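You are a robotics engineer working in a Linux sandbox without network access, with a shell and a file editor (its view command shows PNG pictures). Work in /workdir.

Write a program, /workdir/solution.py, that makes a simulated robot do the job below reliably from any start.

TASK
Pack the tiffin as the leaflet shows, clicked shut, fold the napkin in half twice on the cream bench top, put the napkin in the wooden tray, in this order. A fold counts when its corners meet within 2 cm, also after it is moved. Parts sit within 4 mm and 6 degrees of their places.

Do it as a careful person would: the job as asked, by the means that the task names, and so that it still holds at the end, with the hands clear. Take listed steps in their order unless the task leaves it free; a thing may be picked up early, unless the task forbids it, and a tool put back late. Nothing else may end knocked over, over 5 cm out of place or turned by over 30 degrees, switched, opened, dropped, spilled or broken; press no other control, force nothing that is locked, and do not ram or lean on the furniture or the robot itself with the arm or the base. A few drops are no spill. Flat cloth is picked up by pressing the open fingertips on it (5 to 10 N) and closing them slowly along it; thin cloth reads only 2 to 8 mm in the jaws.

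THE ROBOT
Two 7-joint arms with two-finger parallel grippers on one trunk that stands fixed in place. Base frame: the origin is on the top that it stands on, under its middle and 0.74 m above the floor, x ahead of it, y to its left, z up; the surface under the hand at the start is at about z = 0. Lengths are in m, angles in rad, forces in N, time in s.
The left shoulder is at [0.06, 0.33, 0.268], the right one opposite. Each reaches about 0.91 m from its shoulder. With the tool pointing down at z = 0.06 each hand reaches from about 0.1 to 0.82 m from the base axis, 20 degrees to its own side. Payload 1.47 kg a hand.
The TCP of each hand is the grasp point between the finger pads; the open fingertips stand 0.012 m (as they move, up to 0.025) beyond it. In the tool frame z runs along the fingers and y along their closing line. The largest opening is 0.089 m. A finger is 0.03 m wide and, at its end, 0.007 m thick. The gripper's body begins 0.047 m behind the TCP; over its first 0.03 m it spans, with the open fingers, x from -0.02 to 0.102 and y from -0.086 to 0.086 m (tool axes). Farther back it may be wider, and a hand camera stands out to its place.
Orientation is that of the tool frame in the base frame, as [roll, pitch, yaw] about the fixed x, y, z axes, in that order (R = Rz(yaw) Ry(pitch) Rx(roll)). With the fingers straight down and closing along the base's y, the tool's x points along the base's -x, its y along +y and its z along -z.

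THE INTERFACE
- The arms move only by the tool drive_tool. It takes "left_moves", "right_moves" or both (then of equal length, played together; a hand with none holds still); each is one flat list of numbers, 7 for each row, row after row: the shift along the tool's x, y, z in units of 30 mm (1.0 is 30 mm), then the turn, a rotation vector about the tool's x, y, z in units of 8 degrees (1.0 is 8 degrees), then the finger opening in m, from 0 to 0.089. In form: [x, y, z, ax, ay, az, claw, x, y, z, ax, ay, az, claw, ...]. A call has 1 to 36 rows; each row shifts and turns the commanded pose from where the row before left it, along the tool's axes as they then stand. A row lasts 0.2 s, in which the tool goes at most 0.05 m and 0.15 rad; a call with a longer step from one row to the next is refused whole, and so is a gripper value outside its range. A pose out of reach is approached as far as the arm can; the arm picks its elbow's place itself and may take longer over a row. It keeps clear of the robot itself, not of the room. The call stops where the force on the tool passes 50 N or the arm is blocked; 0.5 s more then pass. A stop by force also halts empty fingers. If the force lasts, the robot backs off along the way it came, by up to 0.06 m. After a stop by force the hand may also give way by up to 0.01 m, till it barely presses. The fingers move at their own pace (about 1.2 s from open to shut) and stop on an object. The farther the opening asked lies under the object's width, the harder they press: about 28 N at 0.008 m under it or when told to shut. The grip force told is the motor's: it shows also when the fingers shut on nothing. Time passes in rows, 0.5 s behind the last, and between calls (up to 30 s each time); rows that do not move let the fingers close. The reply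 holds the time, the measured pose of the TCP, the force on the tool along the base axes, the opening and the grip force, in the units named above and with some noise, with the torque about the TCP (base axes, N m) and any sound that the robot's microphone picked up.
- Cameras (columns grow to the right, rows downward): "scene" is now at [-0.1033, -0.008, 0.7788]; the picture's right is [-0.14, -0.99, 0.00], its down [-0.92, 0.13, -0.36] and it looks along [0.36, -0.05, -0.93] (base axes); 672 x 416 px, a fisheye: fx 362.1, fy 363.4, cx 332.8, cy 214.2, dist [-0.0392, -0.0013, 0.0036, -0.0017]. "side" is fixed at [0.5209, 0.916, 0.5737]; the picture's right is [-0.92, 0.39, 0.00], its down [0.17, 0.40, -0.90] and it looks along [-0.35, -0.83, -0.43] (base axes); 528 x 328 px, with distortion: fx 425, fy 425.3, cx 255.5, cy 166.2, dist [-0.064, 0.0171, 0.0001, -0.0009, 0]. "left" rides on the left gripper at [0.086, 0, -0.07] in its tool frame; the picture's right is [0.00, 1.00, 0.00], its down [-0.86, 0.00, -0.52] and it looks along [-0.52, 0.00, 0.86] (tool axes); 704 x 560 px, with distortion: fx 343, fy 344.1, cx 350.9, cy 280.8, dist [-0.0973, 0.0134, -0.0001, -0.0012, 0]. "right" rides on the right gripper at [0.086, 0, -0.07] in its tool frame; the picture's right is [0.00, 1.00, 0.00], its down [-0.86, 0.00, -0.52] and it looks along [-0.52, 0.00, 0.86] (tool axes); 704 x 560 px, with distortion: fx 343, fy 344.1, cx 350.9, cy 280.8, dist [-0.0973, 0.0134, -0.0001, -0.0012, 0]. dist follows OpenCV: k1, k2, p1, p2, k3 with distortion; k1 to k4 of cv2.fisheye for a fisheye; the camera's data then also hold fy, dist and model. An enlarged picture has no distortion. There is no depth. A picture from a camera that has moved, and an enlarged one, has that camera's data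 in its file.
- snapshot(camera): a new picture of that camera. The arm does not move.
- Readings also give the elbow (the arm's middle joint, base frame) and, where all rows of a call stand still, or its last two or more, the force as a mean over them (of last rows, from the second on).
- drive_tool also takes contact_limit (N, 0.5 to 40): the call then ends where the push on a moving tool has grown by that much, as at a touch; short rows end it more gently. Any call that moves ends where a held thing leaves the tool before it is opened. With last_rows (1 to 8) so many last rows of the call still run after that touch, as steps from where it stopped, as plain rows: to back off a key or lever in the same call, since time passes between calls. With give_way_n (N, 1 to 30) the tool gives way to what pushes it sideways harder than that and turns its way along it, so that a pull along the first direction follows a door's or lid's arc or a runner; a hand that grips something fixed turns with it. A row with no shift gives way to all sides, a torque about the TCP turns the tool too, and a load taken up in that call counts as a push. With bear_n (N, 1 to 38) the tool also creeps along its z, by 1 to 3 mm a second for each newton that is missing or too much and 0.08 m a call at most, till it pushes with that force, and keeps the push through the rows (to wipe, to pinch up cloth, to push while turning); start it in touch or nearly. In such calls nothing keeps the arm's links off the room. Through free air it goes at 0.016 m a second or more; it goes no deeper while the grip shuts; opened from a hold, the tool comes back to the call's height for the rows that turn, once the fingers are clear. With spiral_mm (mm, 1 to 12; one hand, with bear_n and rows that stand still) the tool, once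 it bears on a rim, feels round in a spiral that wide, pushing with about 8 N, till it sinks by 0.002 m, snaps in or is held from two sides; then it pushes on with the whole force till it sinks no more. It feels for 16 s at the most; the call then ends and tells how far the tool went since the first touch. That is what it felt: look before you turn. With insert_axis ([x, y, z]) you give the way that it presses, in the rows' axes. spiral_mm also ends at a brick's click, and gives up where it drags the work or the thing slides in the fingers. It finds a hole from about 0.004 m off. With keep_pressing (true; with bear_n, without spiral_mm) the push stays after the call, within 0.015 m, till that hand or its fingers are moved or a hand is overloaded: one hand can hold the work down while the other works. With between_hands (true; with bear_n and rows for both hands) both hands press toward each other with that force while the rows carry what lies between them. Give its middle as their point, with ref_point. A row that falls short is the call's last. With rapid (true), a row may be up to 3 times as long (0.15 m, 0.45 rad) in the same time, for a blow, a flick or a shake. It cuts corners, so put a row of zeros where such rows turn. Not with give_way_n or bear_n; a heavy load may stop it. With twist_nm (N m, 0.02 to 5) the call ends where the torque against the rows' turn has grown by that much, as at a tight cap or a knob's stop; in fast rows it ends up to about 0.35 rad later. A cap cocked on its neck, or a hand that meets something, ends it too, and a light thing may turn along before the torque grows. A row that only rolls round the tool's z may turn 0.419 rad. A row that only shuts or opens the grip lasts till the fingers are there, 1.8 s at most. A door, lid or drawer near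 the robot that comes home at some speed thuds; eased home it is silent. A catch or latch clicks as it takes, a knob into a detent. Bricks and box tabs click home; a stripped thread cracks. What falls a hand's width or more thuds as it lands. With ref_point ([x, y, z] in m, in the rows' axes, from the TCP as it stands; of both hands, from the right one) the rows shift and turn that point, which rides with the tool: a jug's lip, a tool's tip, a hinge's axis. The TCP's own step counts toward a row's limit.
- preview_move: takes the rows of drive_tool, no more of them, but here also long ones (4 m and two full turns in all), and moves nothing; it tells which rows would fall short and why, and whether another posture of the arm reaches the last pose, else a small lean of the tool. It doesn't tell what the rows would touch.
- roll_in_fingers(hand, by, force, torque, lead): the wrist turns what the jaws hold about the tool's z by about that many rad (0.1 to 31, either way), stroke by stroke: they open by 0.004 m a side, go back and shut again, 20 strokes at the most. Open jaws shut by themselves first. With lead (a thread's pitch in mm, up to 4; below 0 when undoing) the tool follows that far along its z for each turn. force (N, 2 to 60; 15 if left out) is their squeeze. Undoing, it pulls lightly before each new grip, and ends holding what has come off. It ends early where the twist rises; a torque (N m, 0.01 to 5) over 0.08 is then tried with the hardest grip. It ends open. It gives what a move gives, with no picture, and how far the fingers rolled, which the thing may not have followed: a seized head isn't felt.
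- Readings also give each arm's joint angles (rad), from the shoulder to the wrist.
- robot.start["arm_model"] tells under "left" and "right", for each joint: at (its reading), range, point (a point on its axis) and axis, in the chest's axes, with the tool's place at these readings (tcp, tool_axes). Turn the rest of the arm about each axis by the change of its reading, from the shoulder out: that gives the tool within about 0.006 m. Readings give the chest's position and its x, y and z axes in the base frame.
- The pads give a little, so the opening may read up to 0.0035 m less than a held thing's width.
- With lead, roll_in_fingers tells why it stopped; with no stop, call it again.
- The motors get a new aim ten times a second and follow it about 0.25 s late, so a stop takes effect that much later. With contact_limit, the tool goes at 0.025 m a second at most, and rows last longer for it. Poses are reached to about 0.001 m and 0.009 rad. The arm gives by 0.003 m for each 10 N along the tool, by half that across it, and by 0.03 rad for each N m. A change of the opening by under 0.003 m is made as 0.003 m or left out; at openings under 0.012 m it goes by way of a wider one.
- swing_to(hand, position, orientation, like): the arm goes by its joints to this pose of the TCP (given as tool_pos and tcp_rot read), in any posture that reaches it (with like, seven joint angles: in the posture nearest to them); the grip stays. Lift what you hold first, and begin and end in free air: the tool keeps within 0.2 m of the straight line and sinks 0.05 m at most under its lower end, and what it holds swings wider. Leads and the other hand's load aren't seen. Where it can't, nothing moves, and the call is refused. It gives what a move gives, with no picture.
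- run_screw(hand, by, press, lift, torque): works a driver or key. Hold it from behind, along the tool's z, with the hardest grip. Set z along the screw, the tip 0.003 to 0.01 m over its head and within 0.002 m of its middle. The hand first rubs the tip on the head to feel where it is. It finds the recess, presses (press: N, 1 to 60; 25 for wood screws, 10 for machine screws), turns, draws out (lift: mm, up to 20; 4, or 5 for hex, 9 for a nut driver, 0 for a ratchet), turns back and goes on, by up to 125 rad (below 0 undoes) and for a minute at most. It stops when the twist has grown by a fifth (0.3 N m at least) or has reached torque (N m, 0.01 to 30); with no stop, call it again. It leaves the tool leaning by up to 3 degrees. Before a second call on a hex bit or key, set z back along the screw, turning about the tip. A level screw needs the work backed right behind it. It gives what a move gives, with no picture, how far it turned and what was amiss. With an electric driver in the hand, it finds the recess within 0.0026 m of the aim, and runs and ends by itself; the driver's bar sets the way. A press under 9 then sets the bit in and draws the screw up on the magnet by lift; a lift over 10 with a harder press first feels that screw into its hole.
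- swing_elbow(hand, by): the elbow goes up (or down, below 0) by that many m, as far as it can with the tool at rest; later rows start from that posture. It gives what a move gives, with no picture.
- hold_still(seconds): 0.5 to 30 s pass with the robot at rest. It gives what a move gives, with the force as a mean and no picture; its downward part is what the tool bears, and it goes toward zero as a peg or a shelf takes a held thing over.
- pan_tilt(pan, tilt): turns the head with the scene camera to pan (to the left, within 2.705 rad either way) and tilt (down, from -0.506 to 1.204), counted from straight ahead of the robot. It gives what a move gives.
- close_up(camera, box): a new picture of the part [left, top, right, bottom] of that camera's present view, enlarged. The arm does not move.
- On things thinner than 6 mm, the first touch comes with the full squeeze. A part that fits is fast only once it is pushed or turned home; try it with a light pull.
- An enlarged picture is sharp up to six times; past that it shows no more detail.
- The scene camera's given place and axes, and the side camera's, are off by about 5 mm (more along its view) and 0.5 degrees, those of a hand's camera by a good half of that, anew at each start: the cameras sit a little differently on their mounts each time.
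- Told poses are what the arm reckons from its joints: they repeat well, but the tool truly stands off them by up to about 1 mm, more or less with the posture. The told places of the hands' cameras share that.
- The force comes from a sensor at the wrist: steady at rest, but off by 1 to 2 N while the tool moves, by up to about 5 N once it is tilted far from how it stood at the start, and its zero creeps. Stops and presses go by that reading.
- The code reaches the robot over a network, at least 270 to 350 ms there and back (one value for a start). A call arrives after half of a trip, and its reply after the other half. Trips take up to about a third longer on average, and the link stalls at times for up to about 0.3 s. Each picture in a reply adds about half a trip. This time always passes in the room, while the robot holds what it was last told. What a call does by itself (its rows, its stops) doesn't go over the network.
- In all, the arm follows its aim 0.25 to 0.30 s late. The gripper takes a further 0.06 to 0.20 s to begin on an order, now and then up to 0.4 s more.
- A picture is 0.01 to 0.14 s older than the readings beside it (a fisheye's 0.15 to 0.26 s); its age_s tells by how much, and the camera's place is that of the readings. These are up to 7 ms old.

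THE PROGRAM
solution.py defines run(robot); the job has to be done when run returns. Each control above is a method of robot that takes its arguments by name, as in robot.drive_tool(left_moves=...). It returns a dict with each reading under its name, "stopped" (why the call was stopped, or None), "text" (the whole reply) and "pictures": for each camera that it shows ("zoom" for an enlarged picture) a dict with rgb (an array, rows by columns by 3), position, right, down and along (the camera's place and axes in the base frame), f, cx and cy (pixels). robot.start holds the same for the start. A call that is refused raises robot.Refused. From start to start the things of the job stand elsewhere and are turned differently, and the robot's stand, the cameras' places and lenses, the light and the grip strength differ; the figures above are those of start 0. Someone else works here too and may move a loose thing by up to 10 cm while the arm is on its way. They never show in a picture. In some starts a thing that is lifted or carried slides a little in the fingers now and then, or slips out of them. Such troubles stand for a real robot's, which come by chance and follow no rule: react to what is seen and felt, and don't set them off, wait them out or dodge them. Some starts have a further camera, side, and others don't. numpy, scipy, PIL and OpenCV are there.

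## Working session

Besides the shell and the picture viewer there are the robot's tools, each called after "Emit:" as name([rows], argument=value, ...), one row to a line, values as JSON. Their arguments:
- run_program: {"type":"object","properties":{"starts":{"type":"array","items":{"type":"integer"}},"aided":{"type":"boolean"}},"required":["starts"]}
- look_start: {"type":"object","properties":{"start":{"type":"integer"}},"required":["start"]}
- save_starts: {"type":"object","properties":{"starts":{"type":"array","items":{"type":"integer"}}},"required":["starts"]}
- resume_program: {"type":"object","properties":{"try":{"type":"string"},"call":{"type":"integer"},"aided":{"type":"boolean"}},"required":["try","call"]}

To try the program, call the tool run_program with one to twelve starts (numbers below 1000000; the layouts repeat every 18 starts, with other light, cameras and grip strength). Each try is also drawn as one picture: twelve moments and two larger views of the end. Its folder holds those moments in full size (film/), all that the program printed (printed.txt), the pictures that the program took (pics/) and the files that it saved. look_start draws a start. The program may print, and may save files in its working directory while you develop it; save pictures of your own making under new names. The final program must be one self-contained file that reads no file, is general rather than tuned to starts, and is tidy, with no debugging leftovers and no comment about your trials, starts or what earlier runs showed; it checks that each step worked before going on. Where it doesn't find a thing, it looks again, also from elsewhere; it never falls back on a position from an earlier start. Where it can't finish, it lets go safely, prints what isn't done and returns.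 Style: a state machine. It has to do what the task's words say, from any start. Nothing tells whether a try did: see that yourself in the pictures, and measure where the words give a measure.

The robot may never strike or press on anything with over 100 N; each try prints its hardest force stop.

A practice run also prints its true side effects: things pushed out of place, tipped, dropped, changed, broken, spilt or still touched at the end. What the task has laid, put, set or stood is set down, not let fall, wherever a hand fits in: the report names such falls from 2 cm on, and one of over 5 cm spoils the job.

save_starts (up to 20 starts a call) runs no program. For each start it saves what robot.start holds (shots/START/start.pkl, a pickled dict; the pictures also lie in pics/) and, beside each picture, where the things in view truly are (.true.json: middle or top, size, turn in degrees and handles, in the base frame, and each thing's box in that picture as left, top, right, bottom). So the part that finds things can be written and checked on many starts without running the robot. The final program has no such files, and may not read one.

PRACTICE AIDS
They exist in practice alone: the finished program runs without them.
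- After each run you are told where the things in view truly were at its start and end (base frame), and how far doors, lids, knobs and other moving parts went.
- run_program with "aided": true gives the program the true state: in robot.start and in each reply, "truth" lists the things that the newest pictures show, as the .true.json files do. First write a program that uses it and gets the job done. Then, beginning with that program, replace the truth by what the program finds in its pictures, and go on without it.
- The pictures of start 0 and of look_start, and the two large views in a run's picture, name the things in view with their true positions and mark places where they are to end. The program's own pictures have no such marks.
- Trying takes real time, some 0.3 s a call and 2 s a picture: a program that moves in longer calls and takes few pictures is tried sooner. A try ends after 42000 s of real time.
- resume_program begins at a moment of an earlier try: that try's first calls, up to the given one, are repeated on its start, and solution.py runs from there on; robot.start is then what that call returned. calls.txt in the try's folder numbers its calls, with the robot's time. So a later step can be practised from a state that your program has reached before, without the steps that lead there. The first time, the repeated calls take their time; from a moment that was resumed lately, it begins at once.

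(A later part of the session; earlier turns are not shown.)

View /workdir/v/a.png

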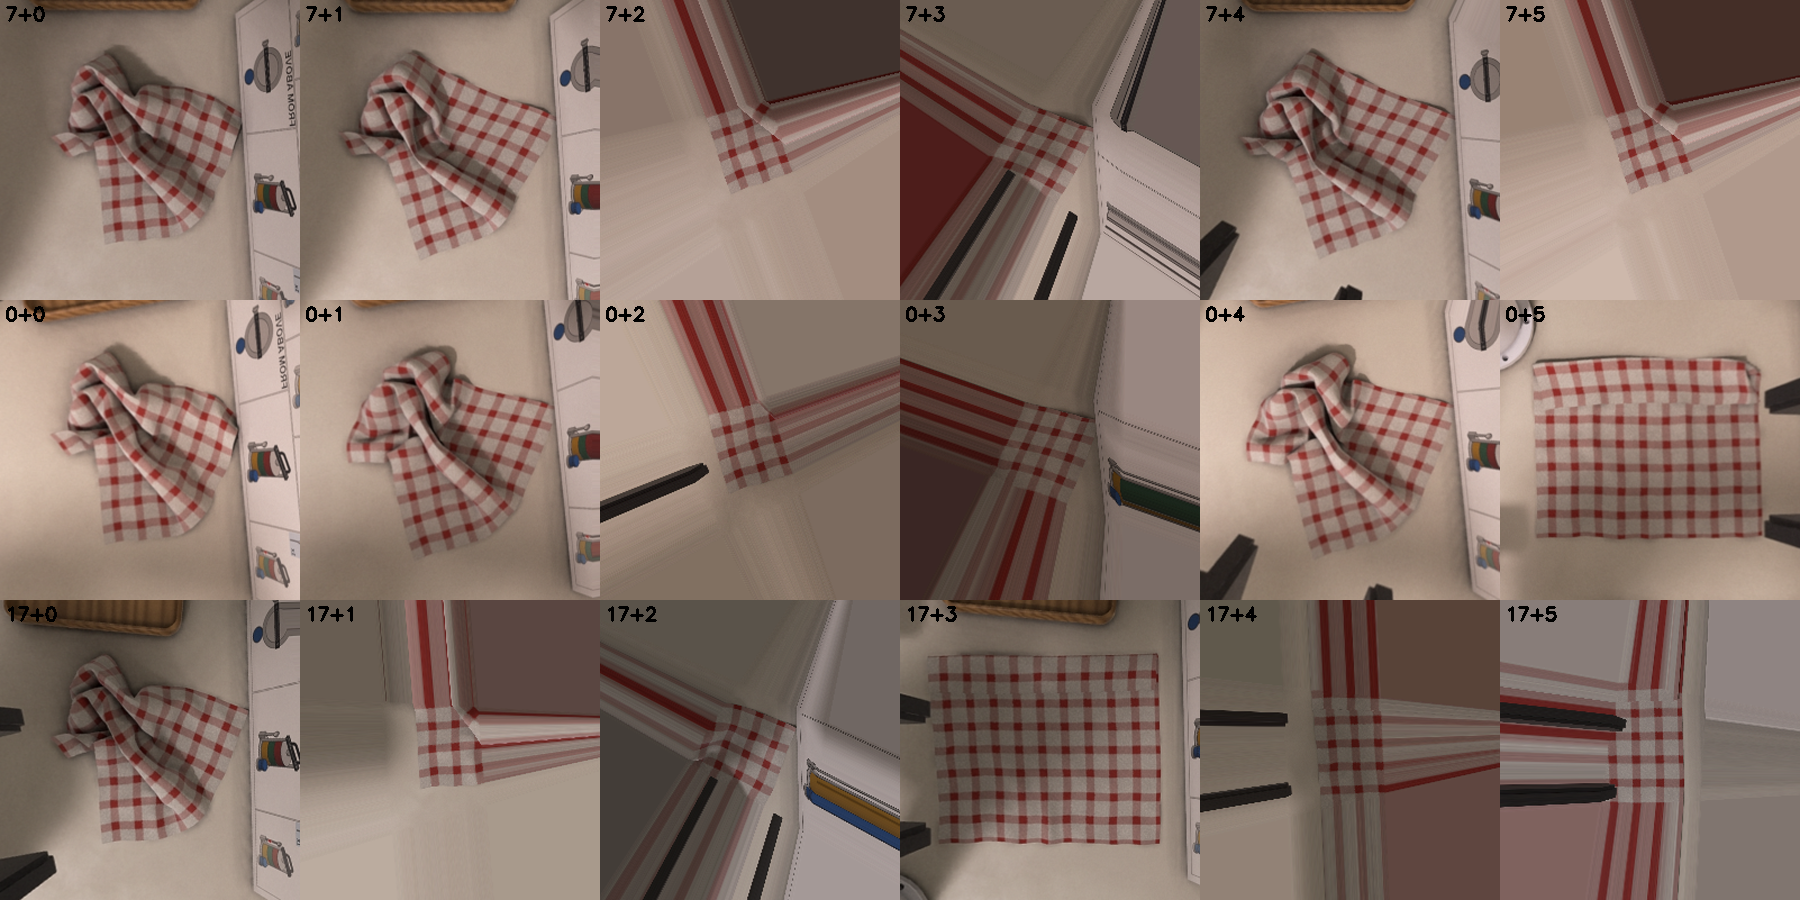

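```bash
cd /workdir && wc -l src/*.py dev/e_n.py dev/x_*.py && cat src/60_napkin.py
```

```text
   139 src/10_base.py
   278 src/20_see.py
    68 src/25_shapes.py
   454 src/30_move.py
    58 src/35_eyes.py
    70 src/40_find.py
   183 src/42_things.py
   143 src/45_gingham.py
   232 src/50_scout.py
   404 src/55_pack.py
   446 src/60_napkin.py
   140 src/70_job.py
    69 dev/e_n.py
    56 dev/x_common.py
    51 dev/x_job.py
    56 dev/x_pack.py
    20 dev/x_resume.py
  2867 total


# ------------------------------------------------------ folding the napkin
# Both hands lift the cloth by a line across it and trail it down onto the bench: near a hem to spread
# it, and in the middle to fold it. A hem's frame lies in its middle, with x across the cloth. A pin is
# the place between the fingertips, with x out toward the hem. Ways are rows of (across, height, roll).

CORNERS = upright((0, -SIDE / 2), 0), upright((0, SIDE / 2), -np.pi / 2)
MIDLINE = upright((SIDE / 4, 0), -np.pi / 2)    # of the napkin folded once, from its hem
SIDES = (-1, -1), (1, 1), (1, -1)    # where the hands' cameras may be
HALF, NIP, SPREAD_DEPTH, FOLD_DEPTH = 0.128, 0.032, 0.048, 0.15
STRIP_HALF, STRIP_NIP = 0.054, 0.062
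SPLAYS = np.array([(0.15, 0.3), (0.3, 0.15), (0.2, 0.2), (0.3, 0.3)])
CREASE_DEPTH, CREASE_NIP = 0.017, 0.035
HANG = -0.06, 0.3
SPREAD = [HANG, (-0.06, 0.26), (0.215, 0.05)]
FIRST_FOLD = [(0.02, 0.2), (-0.02, 0.15), (0.125, 0.03), (0.148, 0.008)]
SECOND_FOLD = np.array([(-0.165, 0.2, 0), (-0.165, 0.145, 0), (-0.125, 0.128, -0.06), (-0.075, 0.1, -0.15),
                        (-0.025, 0.06, -0.25), (0.01, 0.04, -0.3), (0.055, 0.03, -0.3)])
TO_TRAY = [(0, 0.008, 0), (0.15, 0.04, 0.5), (0.35, 0.05, 1), (0.8, 0.05, 1), (1, 0.03, 1)]    # share of the way first


def pin_on(hem, across, height=0.0, roll=0.0, aside=0.0):
    return hem @ upright(vector(across, aside, height), np.pi) @ turn(Y, roll)


def hem_at(corner, index):
    """The hem that has this as its first or second corner."""
    return raised(corner.pose, -corner.pose[2, 3]) @ inverse(CORNERS[index])


def pin_at(corner, index, depth):
    """Where to pinch the edge that runs off a hem's first or second corner."""
    return pin_on(hem_at(corner, index), depth, aside=(2 * index - 1) * HALF)


def jaws(pin, side, width=0.0, height=0.0, roll=0.0, lag=0.0):
    """The tool pose with the fingertips along the pin's x; with a lag of 1 the inner one is on the pin."""
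    frame = raised(pin, height) @ turn(Y, roll) @ shift(vector(lag * width / 2, 0))
    return by_tips(frame @ pointing(side * np.pi / 2), width)


def eased(arm, pin):
    """The pin leaning toward a far shoulder and away from the other arm's column; level on the bench."""
    point = place_of(pin)
    inward, off = (arm.shoulder - point) * [1, 1, 0], (point - arm.shoulder * [1, -1, 0]) * [1, 1, 0]
    lean = (unit(inward) * np.clip(3 * (norm(inward) - 0.45), 0, 0.6)[..., None]
            + unit(off) * np.clip(3 * (0.24 - norm(off)), 0, 0.25)[..., None])
    return shift(point) @ spin(np.cross(Z, lean) * np.clip(point[..., 2:] / 0.05 - 0.3, 0, 1)) @ turn_of(pin)


def over_strip(line, points, splays, width=0.0):
    """Both arms' ways along the points, close together and leaning apart, with their cameras outward."""
    return [[jaws(pin_on(line, *point, aside=end * STRIP_HALF) @ turn(X, end * splay), -end, width) for point in points]
            for end, splay in zip((-1, 1), splays)]


def chained(*ways):
    return [sum(some, []) for some in zip(*ways)]


def over_to(line, site, points, splays):
    """Both arms' ways with the hanging strip, which turns as a whole, to the site and along the points there."""
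    frames = [blend(line, site @ shift(points[0][0] * X), share) for share in (0.25, 0.5, 0.75)]
    return chained(*[over_strip(frame, [(0, 0.2)], splays) for frame in frames], over_strip(site, points, splays))


class Folder:
    """Spreads the napkin, folds it and carries it."""

    offsets = 0, 0

    def __init__(self, mover, eyes):
        self.mover, self.eyes, self.room = mover, eyes, mover.room
        self.middle = self.site = self.sides = self.half = None
        self.hem = self.tops = self.sense = self.quarter = None

    # Looking

    def look_down(self, point, radius, distance, height=0.002):
        arm = self.mover.left if point[1] > 0.08 else self.mover.right
        return Gingham(self.eyes.look_at(arm, point * [1, 1, 0], radius, distance), point, radius, height)

    def inspect(self):
        """Looks for the napkin till it lies in the middle of a picture. Gives that."""
        stations = [blend(self.room.tray, self.room.board, share)[:3, 3] for share in (0.35, 0.7, 0, 1)]
        for _ in range(7):
            if self.middle is None and stations:
                self.middle = stations.pop(0)
            if self.middle is not None:
                gingham, old = self.look_down(self.middle, 0.27, 0.42), self.middle
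                cloth = gingham.cloth()
                self.middle = cloth.mean(0) if len(cloth) > 3000 else None
                if self.middle is not None and norm(self.middle - old) < 0.07:
                    return gingham
        raise Setback('the napkin is not to be seen')

    def sight(self, arm, corner, origin):
        """The corner once more, by the stripes of a square that the hand's camera has below it."""
        middle = apply(corner.pose, (*np.add(origin, 0.03), 0))
        seen = Gingham(self.eyes.close_up(arm.name, middle, 0.06), middle, 0.08).face(corner.pose, corner.hems, origin)
        self.note('sight', round(float(seen.score), 2), mm(apply(inverse(corner.pose) @ seen.pose, (*origin, 0))[:2] - origin))
        if seen.score < 0.45:
            raise Setback('the napkin no longer lies as it did')
        return seen

    def flat_pair(self, gingham):
        """The two corners of a hem, if the napkin lies flat from there to beyond its middle."""
        for pair in gingham.pairs():
            span = place_of(pair[1].pose - pair[0].pose)
            if abs(norm(span) - SIDE + 0.01) < 0.025:
                scores = [gingham.face(corner.pose, corner.hems, origin).score for corner, origin in zip(pair, MIDWAY)]
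                self.note('pair', mm(norm(span)), round(heading(span) / DEG), np.round([c.score for c in pair] + scores, 2))
                if min(scores) > 0.45:
                    return pair
        return None

    def check_strip(self):
        """Sees that the halves lie on each other, and at which end the lower one stands out."""
        gingham = self.look_down(apply(self.hem, SIDE / 4 * X), 0.2, 0.41, 0.003)
        box, size = gingham.box(self.hem)
        self.tops = [gingham.face(box @ shift(-SIDE / 4 * X) @ frame, top.hems) for frame, top in zip(CORNERS, self.tops)]
        first, second = (place_of(top.pose) * [1, 1, 0] for top in self.tops)
        self.hem = upright((first + second) / 2, heading(second - first) - np.pi / 2)
        across, along = np.array([gingham.overhang(self.tops[0]), gingham.overhang(self.tops[1])[::-1]]).T
        width = size[0] - max(across.max(), 0)
        self.note('strip', mm(size), mm(norm(second - first)), 'across', mm(across), 'along', mm(along), np.round([top.score for top in self.tops], 2))
        if (min(top.score for top in self.tops) < 0.4 or abs(norm(second - first) - SIDE) > 0.012
                or max(*across, *along) > 0.016 or abs(width - SIDE / 2) > 0.012):
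            raise Setback('the corners of the first fold do not meet')
        self.sense = 1 if along[1] > along[0] + 0.004 else -1

    def check_quarter(self, height):
        """Sees that all four corners lie together. Gives the points that the napkin covers."""
        gingham = self.look_down(place_of(self.quarter), 0.15, 0.33, height + 0.004)
        box, size = gingham.box(self.quarter)
        index = int(self.sense > 0)
        corner = inverse(MIDLINE @ upright(-self.sense * SIDE / 4 * X, np.pi * (self.sense < 0))) @ CORNERS[index]
        top = gingham.face(box @ corner, self.tops[index].hems)
        beyond = gingham.overhang(top)[::2 * index - 1]
        x, y, _ = local(box, gingham.cloth())
        crease = np.sort(np.r_[x[abs(y) < 0.025], [0] * 8])[-8]
        self.quarter = upright(place_of(box) * [1, 1, 0], yaw_of(box)) @ shift((crease - SIDE / 4) * X)
        self.note('quarter', mm(size), 'beyond', mm(beyond), 'top', mm(size - np.maximum(beyond, 0)), round(float(top.score), 2))
        if top.score < 0.2 or beyond.max() > 0.016 or abs(size - np.maximum(beyond, 0) - SIDE / 2).max() > 0.014:
            raise Setback('the corners of the second fold do not meet')
        return gingham.cloth()

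    # Planning

    def over_site(self, site, sides, points, half=HALF):
        """Both arms' ways along the points, so far to either side of the site's middle."""
        splay = np.maximum(HALF - half, 0) / 0.15
        return [[jaws(eased(arm, pin_on(site, *point, aside=end * half) @ turn(X, end * splay)), side)
                 for point in points] for arm, end, side in zip(self.mover.arms, (-1, 1), sides)]

    def over_pins(self, pins, sides, heights):
        return [[jaws(eased(arm, raised(pin, height)), side, NIP) for height in heights]
                for arm, pin, side in zip(self.mover.arms, pins, sides)]

    def roomy_sites(self, outline, yaws, count):
        """Places on the bench at which this outline has room, and how much."""
        x, y, yaw = choices(np.arange(0.14, 0.48, 0.015), self.room.tray[1, 3] + np.arange(0.1, 0.7, 0.015), yaws)
        sites = np.random.default_rng(0).permutation(upright(vector(x, y), yaw))
        sites = sites[self.room.free_top(apply(sites, outline.mean(0))) > 0.075]
        room = np.minimum(self.room.free_top(apply(sites, outline)).min(1), 0.02)
        best = np.argsort(-room, kind='stable')[:count]
        return sites[best], room[best]

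    def best_site(self, sides, points):
        """Where to lay the napkin along these points so that the next fold can follow, and the merit of that."""
        length = SIDE / 2 if points is FIRST_FOLD else SIDE - SPREAD_DEPTH
        outline = np.vstack([rectangle(length / 2 * X, half, SIDE / 2, 12)[:, :3] for half in (length / 2 + 0.012, 0.03)])
        sites, room = self.roomy_sites(outline, np.arange(-160, -30, 10) * DEG, 700)
        after = [(SIDE / 2, 0.008), (SIDE / 2, 0.1), HANG]
        gaps = self.mover.plan_both(self.over_site(sites, sides, [HANG, *points, *after]), NIP)[0]
        if points is FIRST_FOLD:
            next_pinch = over_strip(sites @ MIDLINE, [(0, 0.2), (0, 0)], (0.2, 0.2), STRIP_NIP)
            gaps = np.minimum(gaps, self.mover.plan_both(next_pinch, STRIP_NIP)[0])
        merits = np.where((gaps > 0) & (room > 0), np.minimum(gaps, 0.02) + room + 0.02 - 0.005 * abs(yaw_of(sites) + np.pi / 2), -1)
        return sites[merits.argmax()], merits.max()

    def strip_site(self, line, points):
        """Where to lay the strip along these points, how far each hand leans, and the postures to begin in."""
        outline = np.vstack([rectangle(-self.sense * 0.04 * X, 0.12, 0.08, 12), circle(0.1, 0 * Z)])[:, :3]
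        sites, room = self.roomy_sites(outline, yaw_of(line) + np.arange(-45, 46, 7.5) * DEG, 2500)
        which, manner = choices(np.flatnonzero(room > 0), range(len(SPLAYS)))
        sites, splays = sites[which], SPLAYS[manner].T
        merits = room[which] - 0.003 * abs(wrap(yaw_of(sites) - yaw_of(line))) - 0.02 * apart(sites, line) - 0.01 * sum(splays)
        gaps = self.mover.plan_both(over_strip(sites, points[[1, -1]], splays), 0.016)[0]
        some = np.argsort(np.where(gaps > 0, -merits - np.minimum(gaps, 0.015), 1))[:500]
        ways = chained(over_strip(line, [(0, 0.2), (0, 0), (0, 0.2)], splays[:, some], STRIP_NIP),
                       over_to(line, sites[some], [*points, points[-1] + [0, 0.1, 0]], splays[:, some]))
        gaps, postures = self.mover.plan_both(ways, STRIP_NIP)
        best = best_of(gaps, merits[some] + np.minimum(gaps, 0.015), 'there is no room for the second fold')
        self.note('site', self.sense, mm(sites[some[best], :2, 3]), round(yaw_of(sites[some[best]]) / DEG), splays[:, some[best]], mm(gaps[best]), mm(room[which[some[best]]]))
        return sites[some[best]], splays[:, some[best]], postures[best]

    def reach_for(self, pins, merits, points, ignore=()):
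        """Brings both hands over the best of these pairs of pins. Gives its number, or None if none will do."""
        mover, plans = self.mover, []
        for sides in SIDES:
            site, merit = self.best_site(sides, points)
            gaps = mover.plan_both(self.over_pins(pins, sides, [0]), NIP + 0.006, ignore)[0]
            some = np.argsort(np.where(gaps > 0, -merits - np.minimum(gaps, 0.02), np.inf))[:300]
            ways = chained(self.over_site(site, sides, [HANG]), self.over_pins(pins[:, some], sides, (0.2, 0, 0.2)),
                           self.over_site(site, sides, points[:1], np.minimum(apart(*pins[:, some]) / 2, HALF)),
                           self.over_site(site, sides, points))
            gaps, postures = mover.plan_both(ways, NIP, ignore)
            plans += [(merit + merits[i] + 3 * min(gap, 0.012), i, site, sides, posture)
                      for i, gap, posture in zip(some, gaps, postures) if gap > 0.002 and merit > 0]
        if not plans:
            return None
        _, best, self.site, self.sides, postures = max(plans, key=lambda plan: plan[0])
        self.note('site', mm(self.site[:2, 3]), round(yaw_of(self.site) / DEG), self.sides)
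        self.take_up(self.over_site(self.site, self.sides, [HANG]), postures, NIP)
        self.both(self.over_pins(pins[:, best], self.sides, [0.2, 0.12]))
        return best

    # Moving

    def take_up(self, ways, postures, width):
        """Brings both arms to where their ways begin."""
        mover = self.mover
        mover.rest(mover.left)
        mover.rows({arm: [(arm.aim, width)] * 2 for arm in mover.arms})
        for i in (1, 0):
            mover.travel(mover.arms[i], ways[i][0], postures[i])

    def follow(self, ways, **options):
        """Goes along the ways, also after cloth has slid out of the fingers: the rest of it is still laid down."""
        for _ in range(4):
            with suppress(Slipped):
                return self.mover.drive(ways, **options)
            self.note('slid', [arm.width for arm in ways])
            arm, way = next(iter(ways.items()))
            nearest = min(apart(np.array(way), arm.pose).argmin() + 1, len(way) - 1)
            ways = {arm: way[nearest:] for arm, way in ways.items()}
        raise Setback('the napkin keeps slipping')

    def both(self, ways, **options):
        return self.follow(dict(zip(self.mover.arms, ways)), **options)

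    def pinch(self, holds, width, roll=0.0, lag=0.0):
        """Bears on the cloth at each hand's pin and side, and closes the fingers along it."""
        def closing(arm):
            start = min(arm.width, width)
            widths = [start, start, *np.linspace(start, min(start, 0.012), int(width / 0.004)), 0, 0, 0]
            return [(shift(lag * (some - start) / 2 * holds[arm][0][:3, 0]) @ arm.aim, some) for some in widths]

        mover = self.mover
        mover.drive({arm: [jaws(*hold, width, height, roll, lag) for height in (0.03, 0.007)]
                     for arm, hold in holds.items()}, step=0.018)
        mover.rows({arm: [(arm.aim, width)] * 8 for arm in holds}, bear_n=8, keep_pressing=True)
        for _ in range(3):
            with suppress(Slipped):
                mover.rows({arm: closing(arm) for arm in holds}, bear_n=8)
                break
            self.note('left', [arm.width for arm in holds])
        self.follow({arm: [jaws(*hold, 0, 0.008)] * 3 for arm, hold in holds.items()})
        self.note('w', [arm.width for arm in holds])
        if min(arm.width for arm in holds) < 0.001:
            raise Setback('the fingers closed on no cloth')

    def release(self, arms):
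        """Lets the crease drop out of the fingers."""
        self.mover.rows({arm: [(arm.aim, width) for width in (0.012, 0.016, 0.016, 0.016)] for arm in arms})
        self.follow({arm: [backed(arm.aim, 0.035)] for arm in arms}, step=0.008)
        with suppress(FellShort):
            self.follow({arm: [raised(arm.aim, 0.08)] for arm in arms})

    def move_along(self, points, **options):
        return self.both(self.over_site(self.site, self.sides, points, self.half), **options)

    def trail(self, pins, points):
        """Pinches the napkin, draws it taut at the first point and lays it down along the others."""
        arms = self.mover.arms
        self.pinch(dict(zip(arms, zip(pins, self.sides))), NIP)
        self.both(self.over_pins(pins, self.sides, [0.2]), step=0.03)
        self.half = min(apart(*pins) / 2, HALF - 0.005)
        self.move_along(points[:1], step=0.03)
        self.half = HALF + 0.015
        taut = self.move_along(points[:1], step=0.001, contact_limit=2.5)
        span = norm(np.subtract(*(apply(arm.pose, finger_length(0) * Z) for arm in arms)))
        self.half = min(span / 2 - 0.002, HALF + 0.003)
        self.note('hang', taut, round(span / 2, 4))
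        self.move_along(points, step=0.015)
        across, *manner = points[-1]
        ways = self.over_site(self.site, self.sides, [(across + 0.012, *manner)], self.half)
        self.mover.rows({arm: [(arm.aim, 0.012), *[(way[0], NIP)] * 4] for arm, way in zip(arms, ways)})
        self.move_along([(across + 0.012, 0.1), HANG])
        self.middle = apply(self.site, across / 2 * X)

    def let_down(self):
        """Lowers the hands that still hold cloth, and opens them."""
        holding = [arm for arm in self.mover.arms if arm.opening == 0 and not len(arm.load)]
        for height in (0.03, 0.06, 0.12, 0.2):
            ways = {arm: [raised(arm.aim, min(height - arm.aim[2, 3] + finger_length(0), 0))] for arm in holding}
            if ways and all(self.mover.plan(arm, [arm.aim, *way], 0, posture=arm.joints)[0][0] > 0 for arm, way in ways.items()):
                self.follow(ways, step=0.02)
                break
        for arm in holding:
            self.mover.grip(arm, NIP)

    # The steps

    def draw_clear(self, gingham):
        """Slides the crumpled napkin off whatever it touches. Tells whether there was need to."""
        rim, corners, middle = gingham.rim(0.002), gingham.corners, gingham.cloth().mean(0) * [1, 1, 0]
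        yaws, distances = choices(np.arange(0, 360, 20) * DEG, (0, 0.025, 0.04, 0.055))
        steps = shift(towards(yaws) * distances[:, None])
        room = self.room.free_top(apply(steps, rim)).min(1)
        self.note('room', mm(room[0]), mm(room.max()), len(gingham.pairs()))
        if room[0] > 0.012 or gingham.pairs():
            return False
        start = upright(middle, heading(place_of(corners[0].pose) - middle) if corners else 0) @ shift(0.022 * X)
        self.slide(start, steps @ start, np.minimum(room, 0.035) - 0.1 * distances, 0.085, np.array([90, -90, 70, -70, 110, -110]) * DEG)
        return True

    def by_edges(self, pair, depth, points, origins):
        """Lifts the napkin so far behind two corners and lays it down. Tells whether the hands had room for it."""
        span = place_of(pair[1].pose - pair[0].pose)
        order = 1 if abs(wrap(heading(span) + 0.3)) < np.pi / 2 else -1
        *leans, inset = choices((0, 0.2, 0.4), (0, 0.2, 0.4), (0, 0.012))
        manners = [shift(vector(0, end * inset)) @ turn(X, end * lean) @ turn(Z, np.pi * (order < 0)) for end, lean in zip((-1, 1), leans)]
        pins = np.array([pin_at(corner, i, depth) @ manners[i] for i, corner in enumerate(pair)])[::order]
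        best = self.reach_for(pins, -0.03 * sum(leans) - 0.5 * inset, points)
        if best is None:
            return False
        self.note('lean', leans[0][best], leans[1][best], inset[best])
        self.tops = [self.sight(*some) for some in zip(self.mover.arms[::order], pair, origins)]
        self.trail([pin_at(corner, i, depth) @ manners[i][best] for i, corner in enumerate(self.tops)][::order], points)
        self.tops = [top if order > 0 else top.opposite() for top in self.tops]
        return True

    def spread(self, gingham):
        """Hangs the napkin from two points at its edge, a little below two corners if it can, and lays it out."""
        for pair in gingham.pairs():
            if self.by_edges(pair, SPREAD_DEPTH, SPREAD, [(0.001, 0.001)] * 2):
                return
        self.note('rough')
        dice, points, corners = np.random.default_rng(len(gingham.cloth())), gingham.rim(0.02), gingham.corners
        points = points[self.room.free_top(points, ['tray']) > 0.02]
        if not len(points):
            raise Setback('no edge of the napkin lies free')
        ends = dice.choice(points, (2, 150000))
        across = ends[1] - ends[0]
        keep = (norm(across) > 0.11) & (norm(across) < 0.32) & (abs(wrap(heading(across) + 0.5)) < 2)
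        ends, across = ends[:, keep], across[keep]
        twists, leans = dice.uniform([[[-0.7]], [[-0.15]]], [[[0.7]], [[0.45]]], (2, 2, len(across)))
        pins = upright(ends, heading(across) + np.pi / 2 + twists) @ turn(X, leans * [[-1], [1]])
        deep = gingham.at(apply(pins, (SPREAD_DEPTH - 0.012) * X), gingham.mask().astype(np.float32))
        merits = np.minimum(norm(across), 0.25) + (0.02 * deep - 0.01 * twists ** 2 - 0.06 * leans ** 2).sum(0)
        for i, some in enumerate(pins):
            ideals = [pin_at(corner, i, SPREAD_DEPTH) for corner in corners]
            misses = [np.hypot(2 * apart(some, ideal), 0.1 * wrap(yaw_of(some) - yaw_of(ideal))) for ideal in ideals]
            merits -= np.min([np.full_like(merits, 0.2), *misses], axis=0)
        keep = np.argsort(-merits)[:2500]
        best = self.reach_for(pins[:, keep], merits[keep], SPREAD) if len(keep) else None
        if best is None:
            raise Setback('the hands find no room to take the napkin')
        self.trail(pins[:, keep[best]], SPREAD)

    def first_fold(self, pair):
        """Lifts the napkin by the middles of two edges and lays it down. Tells whether the hands had room for it."""
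        if not self.by_edges(pair, FOLD_DEPTH, FIRST_FOLD, MIDWAY):
            return False
        self.hem = self.site
        return True

    def second_fold(self):
        """Lifts both layers by their middle. The end where the lower one stands out comes to lie on top."""
        arms, line, points = self.mover.arms, self.hem @ MIDLINE, SECOND_FOLD * [self.sense, 1, self.sense]
        site, splays, postures = self.strip_site(line, points)
        self.take_up(over_strip(line, [(0, 0.2)], splays, STRIP_NIP), postures, STRIP_NIP)
        self.both(over_strip(line, [(0, 0.1)], splays, STRIP_NIP))
        top = Corner(self.hem @ CORNERS[0], self.tops[0].hems, 1)
        holds = {}
        for arm, end, splay, across in zip(arms, (-1, 1), splays, (0.003, 0.088)):
            seen = hem_at(self.sight(arm, top, (across, SIDE / 2 - 0.0275)), 0) @ MIDLINE
            holds[arm] = pin_on(seen, self.offsets[end > 0], aside=end * STRIP_HALF) @ turn(X, end * splay), -end
        self.pinch(holds, STRIP_NIP)
        self.both(over_strip(line, [(0, 0.2)], splays), step=0.02)
        self.note('hung')
        self.both(over_to(line, site, points, splays), step=0.015)
        self.note('laid', [arm.width for arm in arms])
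        self.release(arms)
        self.middle, self.quarter = place_of(site), site @ turn(Z, np.pi * (self.sense < 0))

    def slide(self, start, goals, merits, width, yaws):
        """Presses on the napkin, turns it where it lies and slides it to the best of these places. Gives that."""
        mover = self.mover
        which, yaws = choices(range(len(goals)), yaws)
        turned = upright(place_of(start), yaw_of(goals[which]))
        frames = [raised(start, 0.1), start, *(blend(start, turned, share) for share in (0.5, 1)), goals[which]]
        way = [by_tips(raised(frame, 0.003) @ pointing(yaws), width) for frame in (*frames, raised(frames[-1], 0.1))]
        choice = mover.choose([way], width, merits[which])
        if not choice:
            raise Setback('there is no way to slide the napkin')
        arm, best, posture = choice
        above, down, *onward, _ = (frames[best] for frames in way)
        self.note('slide', arm.name, mm(place_of(goals[which[best]] - start)), round(wrap(yaw_of(goals[which[best]]) - yaw_of(start)) / DEG))
        mover.rest(mover.other(arm))
        mover.grip(arm, width)
        mover.travel(arm, above, posture)
        mover.go(arm, raised(down, 0.03), raised(down, 0.008), step=0.018)
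        mover.rows({arm: [(arm.aim, width)] * 10}, bear_n=4, keep_pressing=True)
        self.middle = place_of(goals[which[best]])
        for goal in onward:
            mover.go(arm, raised(goal, arm.aim[2, 3] - goal[2, 3]), step=0.012, bear_n=4, keep_pressing=True)
        mover.lift(arm, 0.1)
        return goals[which[best]]

    def face_tray(self):
        """Slides the folded napkin beside the tray, with its thick crease toward it."""
        yaws, distances, asides = choices(np.arange(4) * np.pi / 2, (0.235, 0.25, 0.27), (0, 0.01, -0.01, 0.025, -0.025))
        goals = self.room.tray @ turn(Z, yaws) @ shift(vector(-distances, asides))
        outline = rectangle(0 * Z, SIDE / 4, SIDE / 4, 12)[:, :3]
        room = np.minimum(self.room.free_top(apply(goals, outline)).min(1), 0.015)
        start = raised(self.quarter, -self.quarter[2, 3])
        merits = room - 0.1 * distances - 0.1 * abs(asides) - 0.05 * apart(goals, start)
        self.quarter = self.slide(start, goals, merits, 0.05, np.arange(0, 360, 30) * DEG)

    def stow(self, depth):
        """Sweeps the thick crease into the fingers and trails the napkin over the rim into the tray."""
        mover, start = self.mover, self.quarter
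        sides, leans, splays = choices((1, -1), (0.3, 0.15, 0), (0, 0.1, -0.1, 0.2, -0.2, 0.3, -0.3))
        pin = upright((SIDE / 4 - depth, 0), 0) @ turn(X, splays)
        goal = self.room.tray @ turn(Z, np.round(wrap(yaw_of(start) - yaw_of(self.room.tray)) / (np.pi / 2)) * np.pi / 2)
        way = [jaws(start @ pin, sides, CREASE_NIP, height, lag=1) for height in (0.1, 0)]
        way += [jaws(blend(start, goal @ shift(0.008 * X), share) @ pin, sides, 0, height, leans * lean)
                for share, height, lean in TO_TRAY]
        choice = mover.choose([way + [backed(way[-1], 0.035)]], CREASE_NIP, 0.05 * leans - 0.4 * abs(splays))
        if not choice:
            raise Setback('there is no way to the tray')
        arm, best, posture = choice
        self.note('stow', arm.name, sides[best], leans[best], splays[best])
        mover.rest(mover.other(arm))
        mover.grip(arm, CREASE_NIP)
        mover.travel(arm, way[0][best], posture)
        self.pinch({arm: (start @ pin[best], sides[best])}, CREASE_NIP, 2 * DEG, 1)
        self.note('mid')
        self.middle, self.quarter = place_of(goal), goal
        self.follow({arm: [some[best] for some in way[2:]]}, step=0.012)
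        self.note('end')
        self.release([arm])
```

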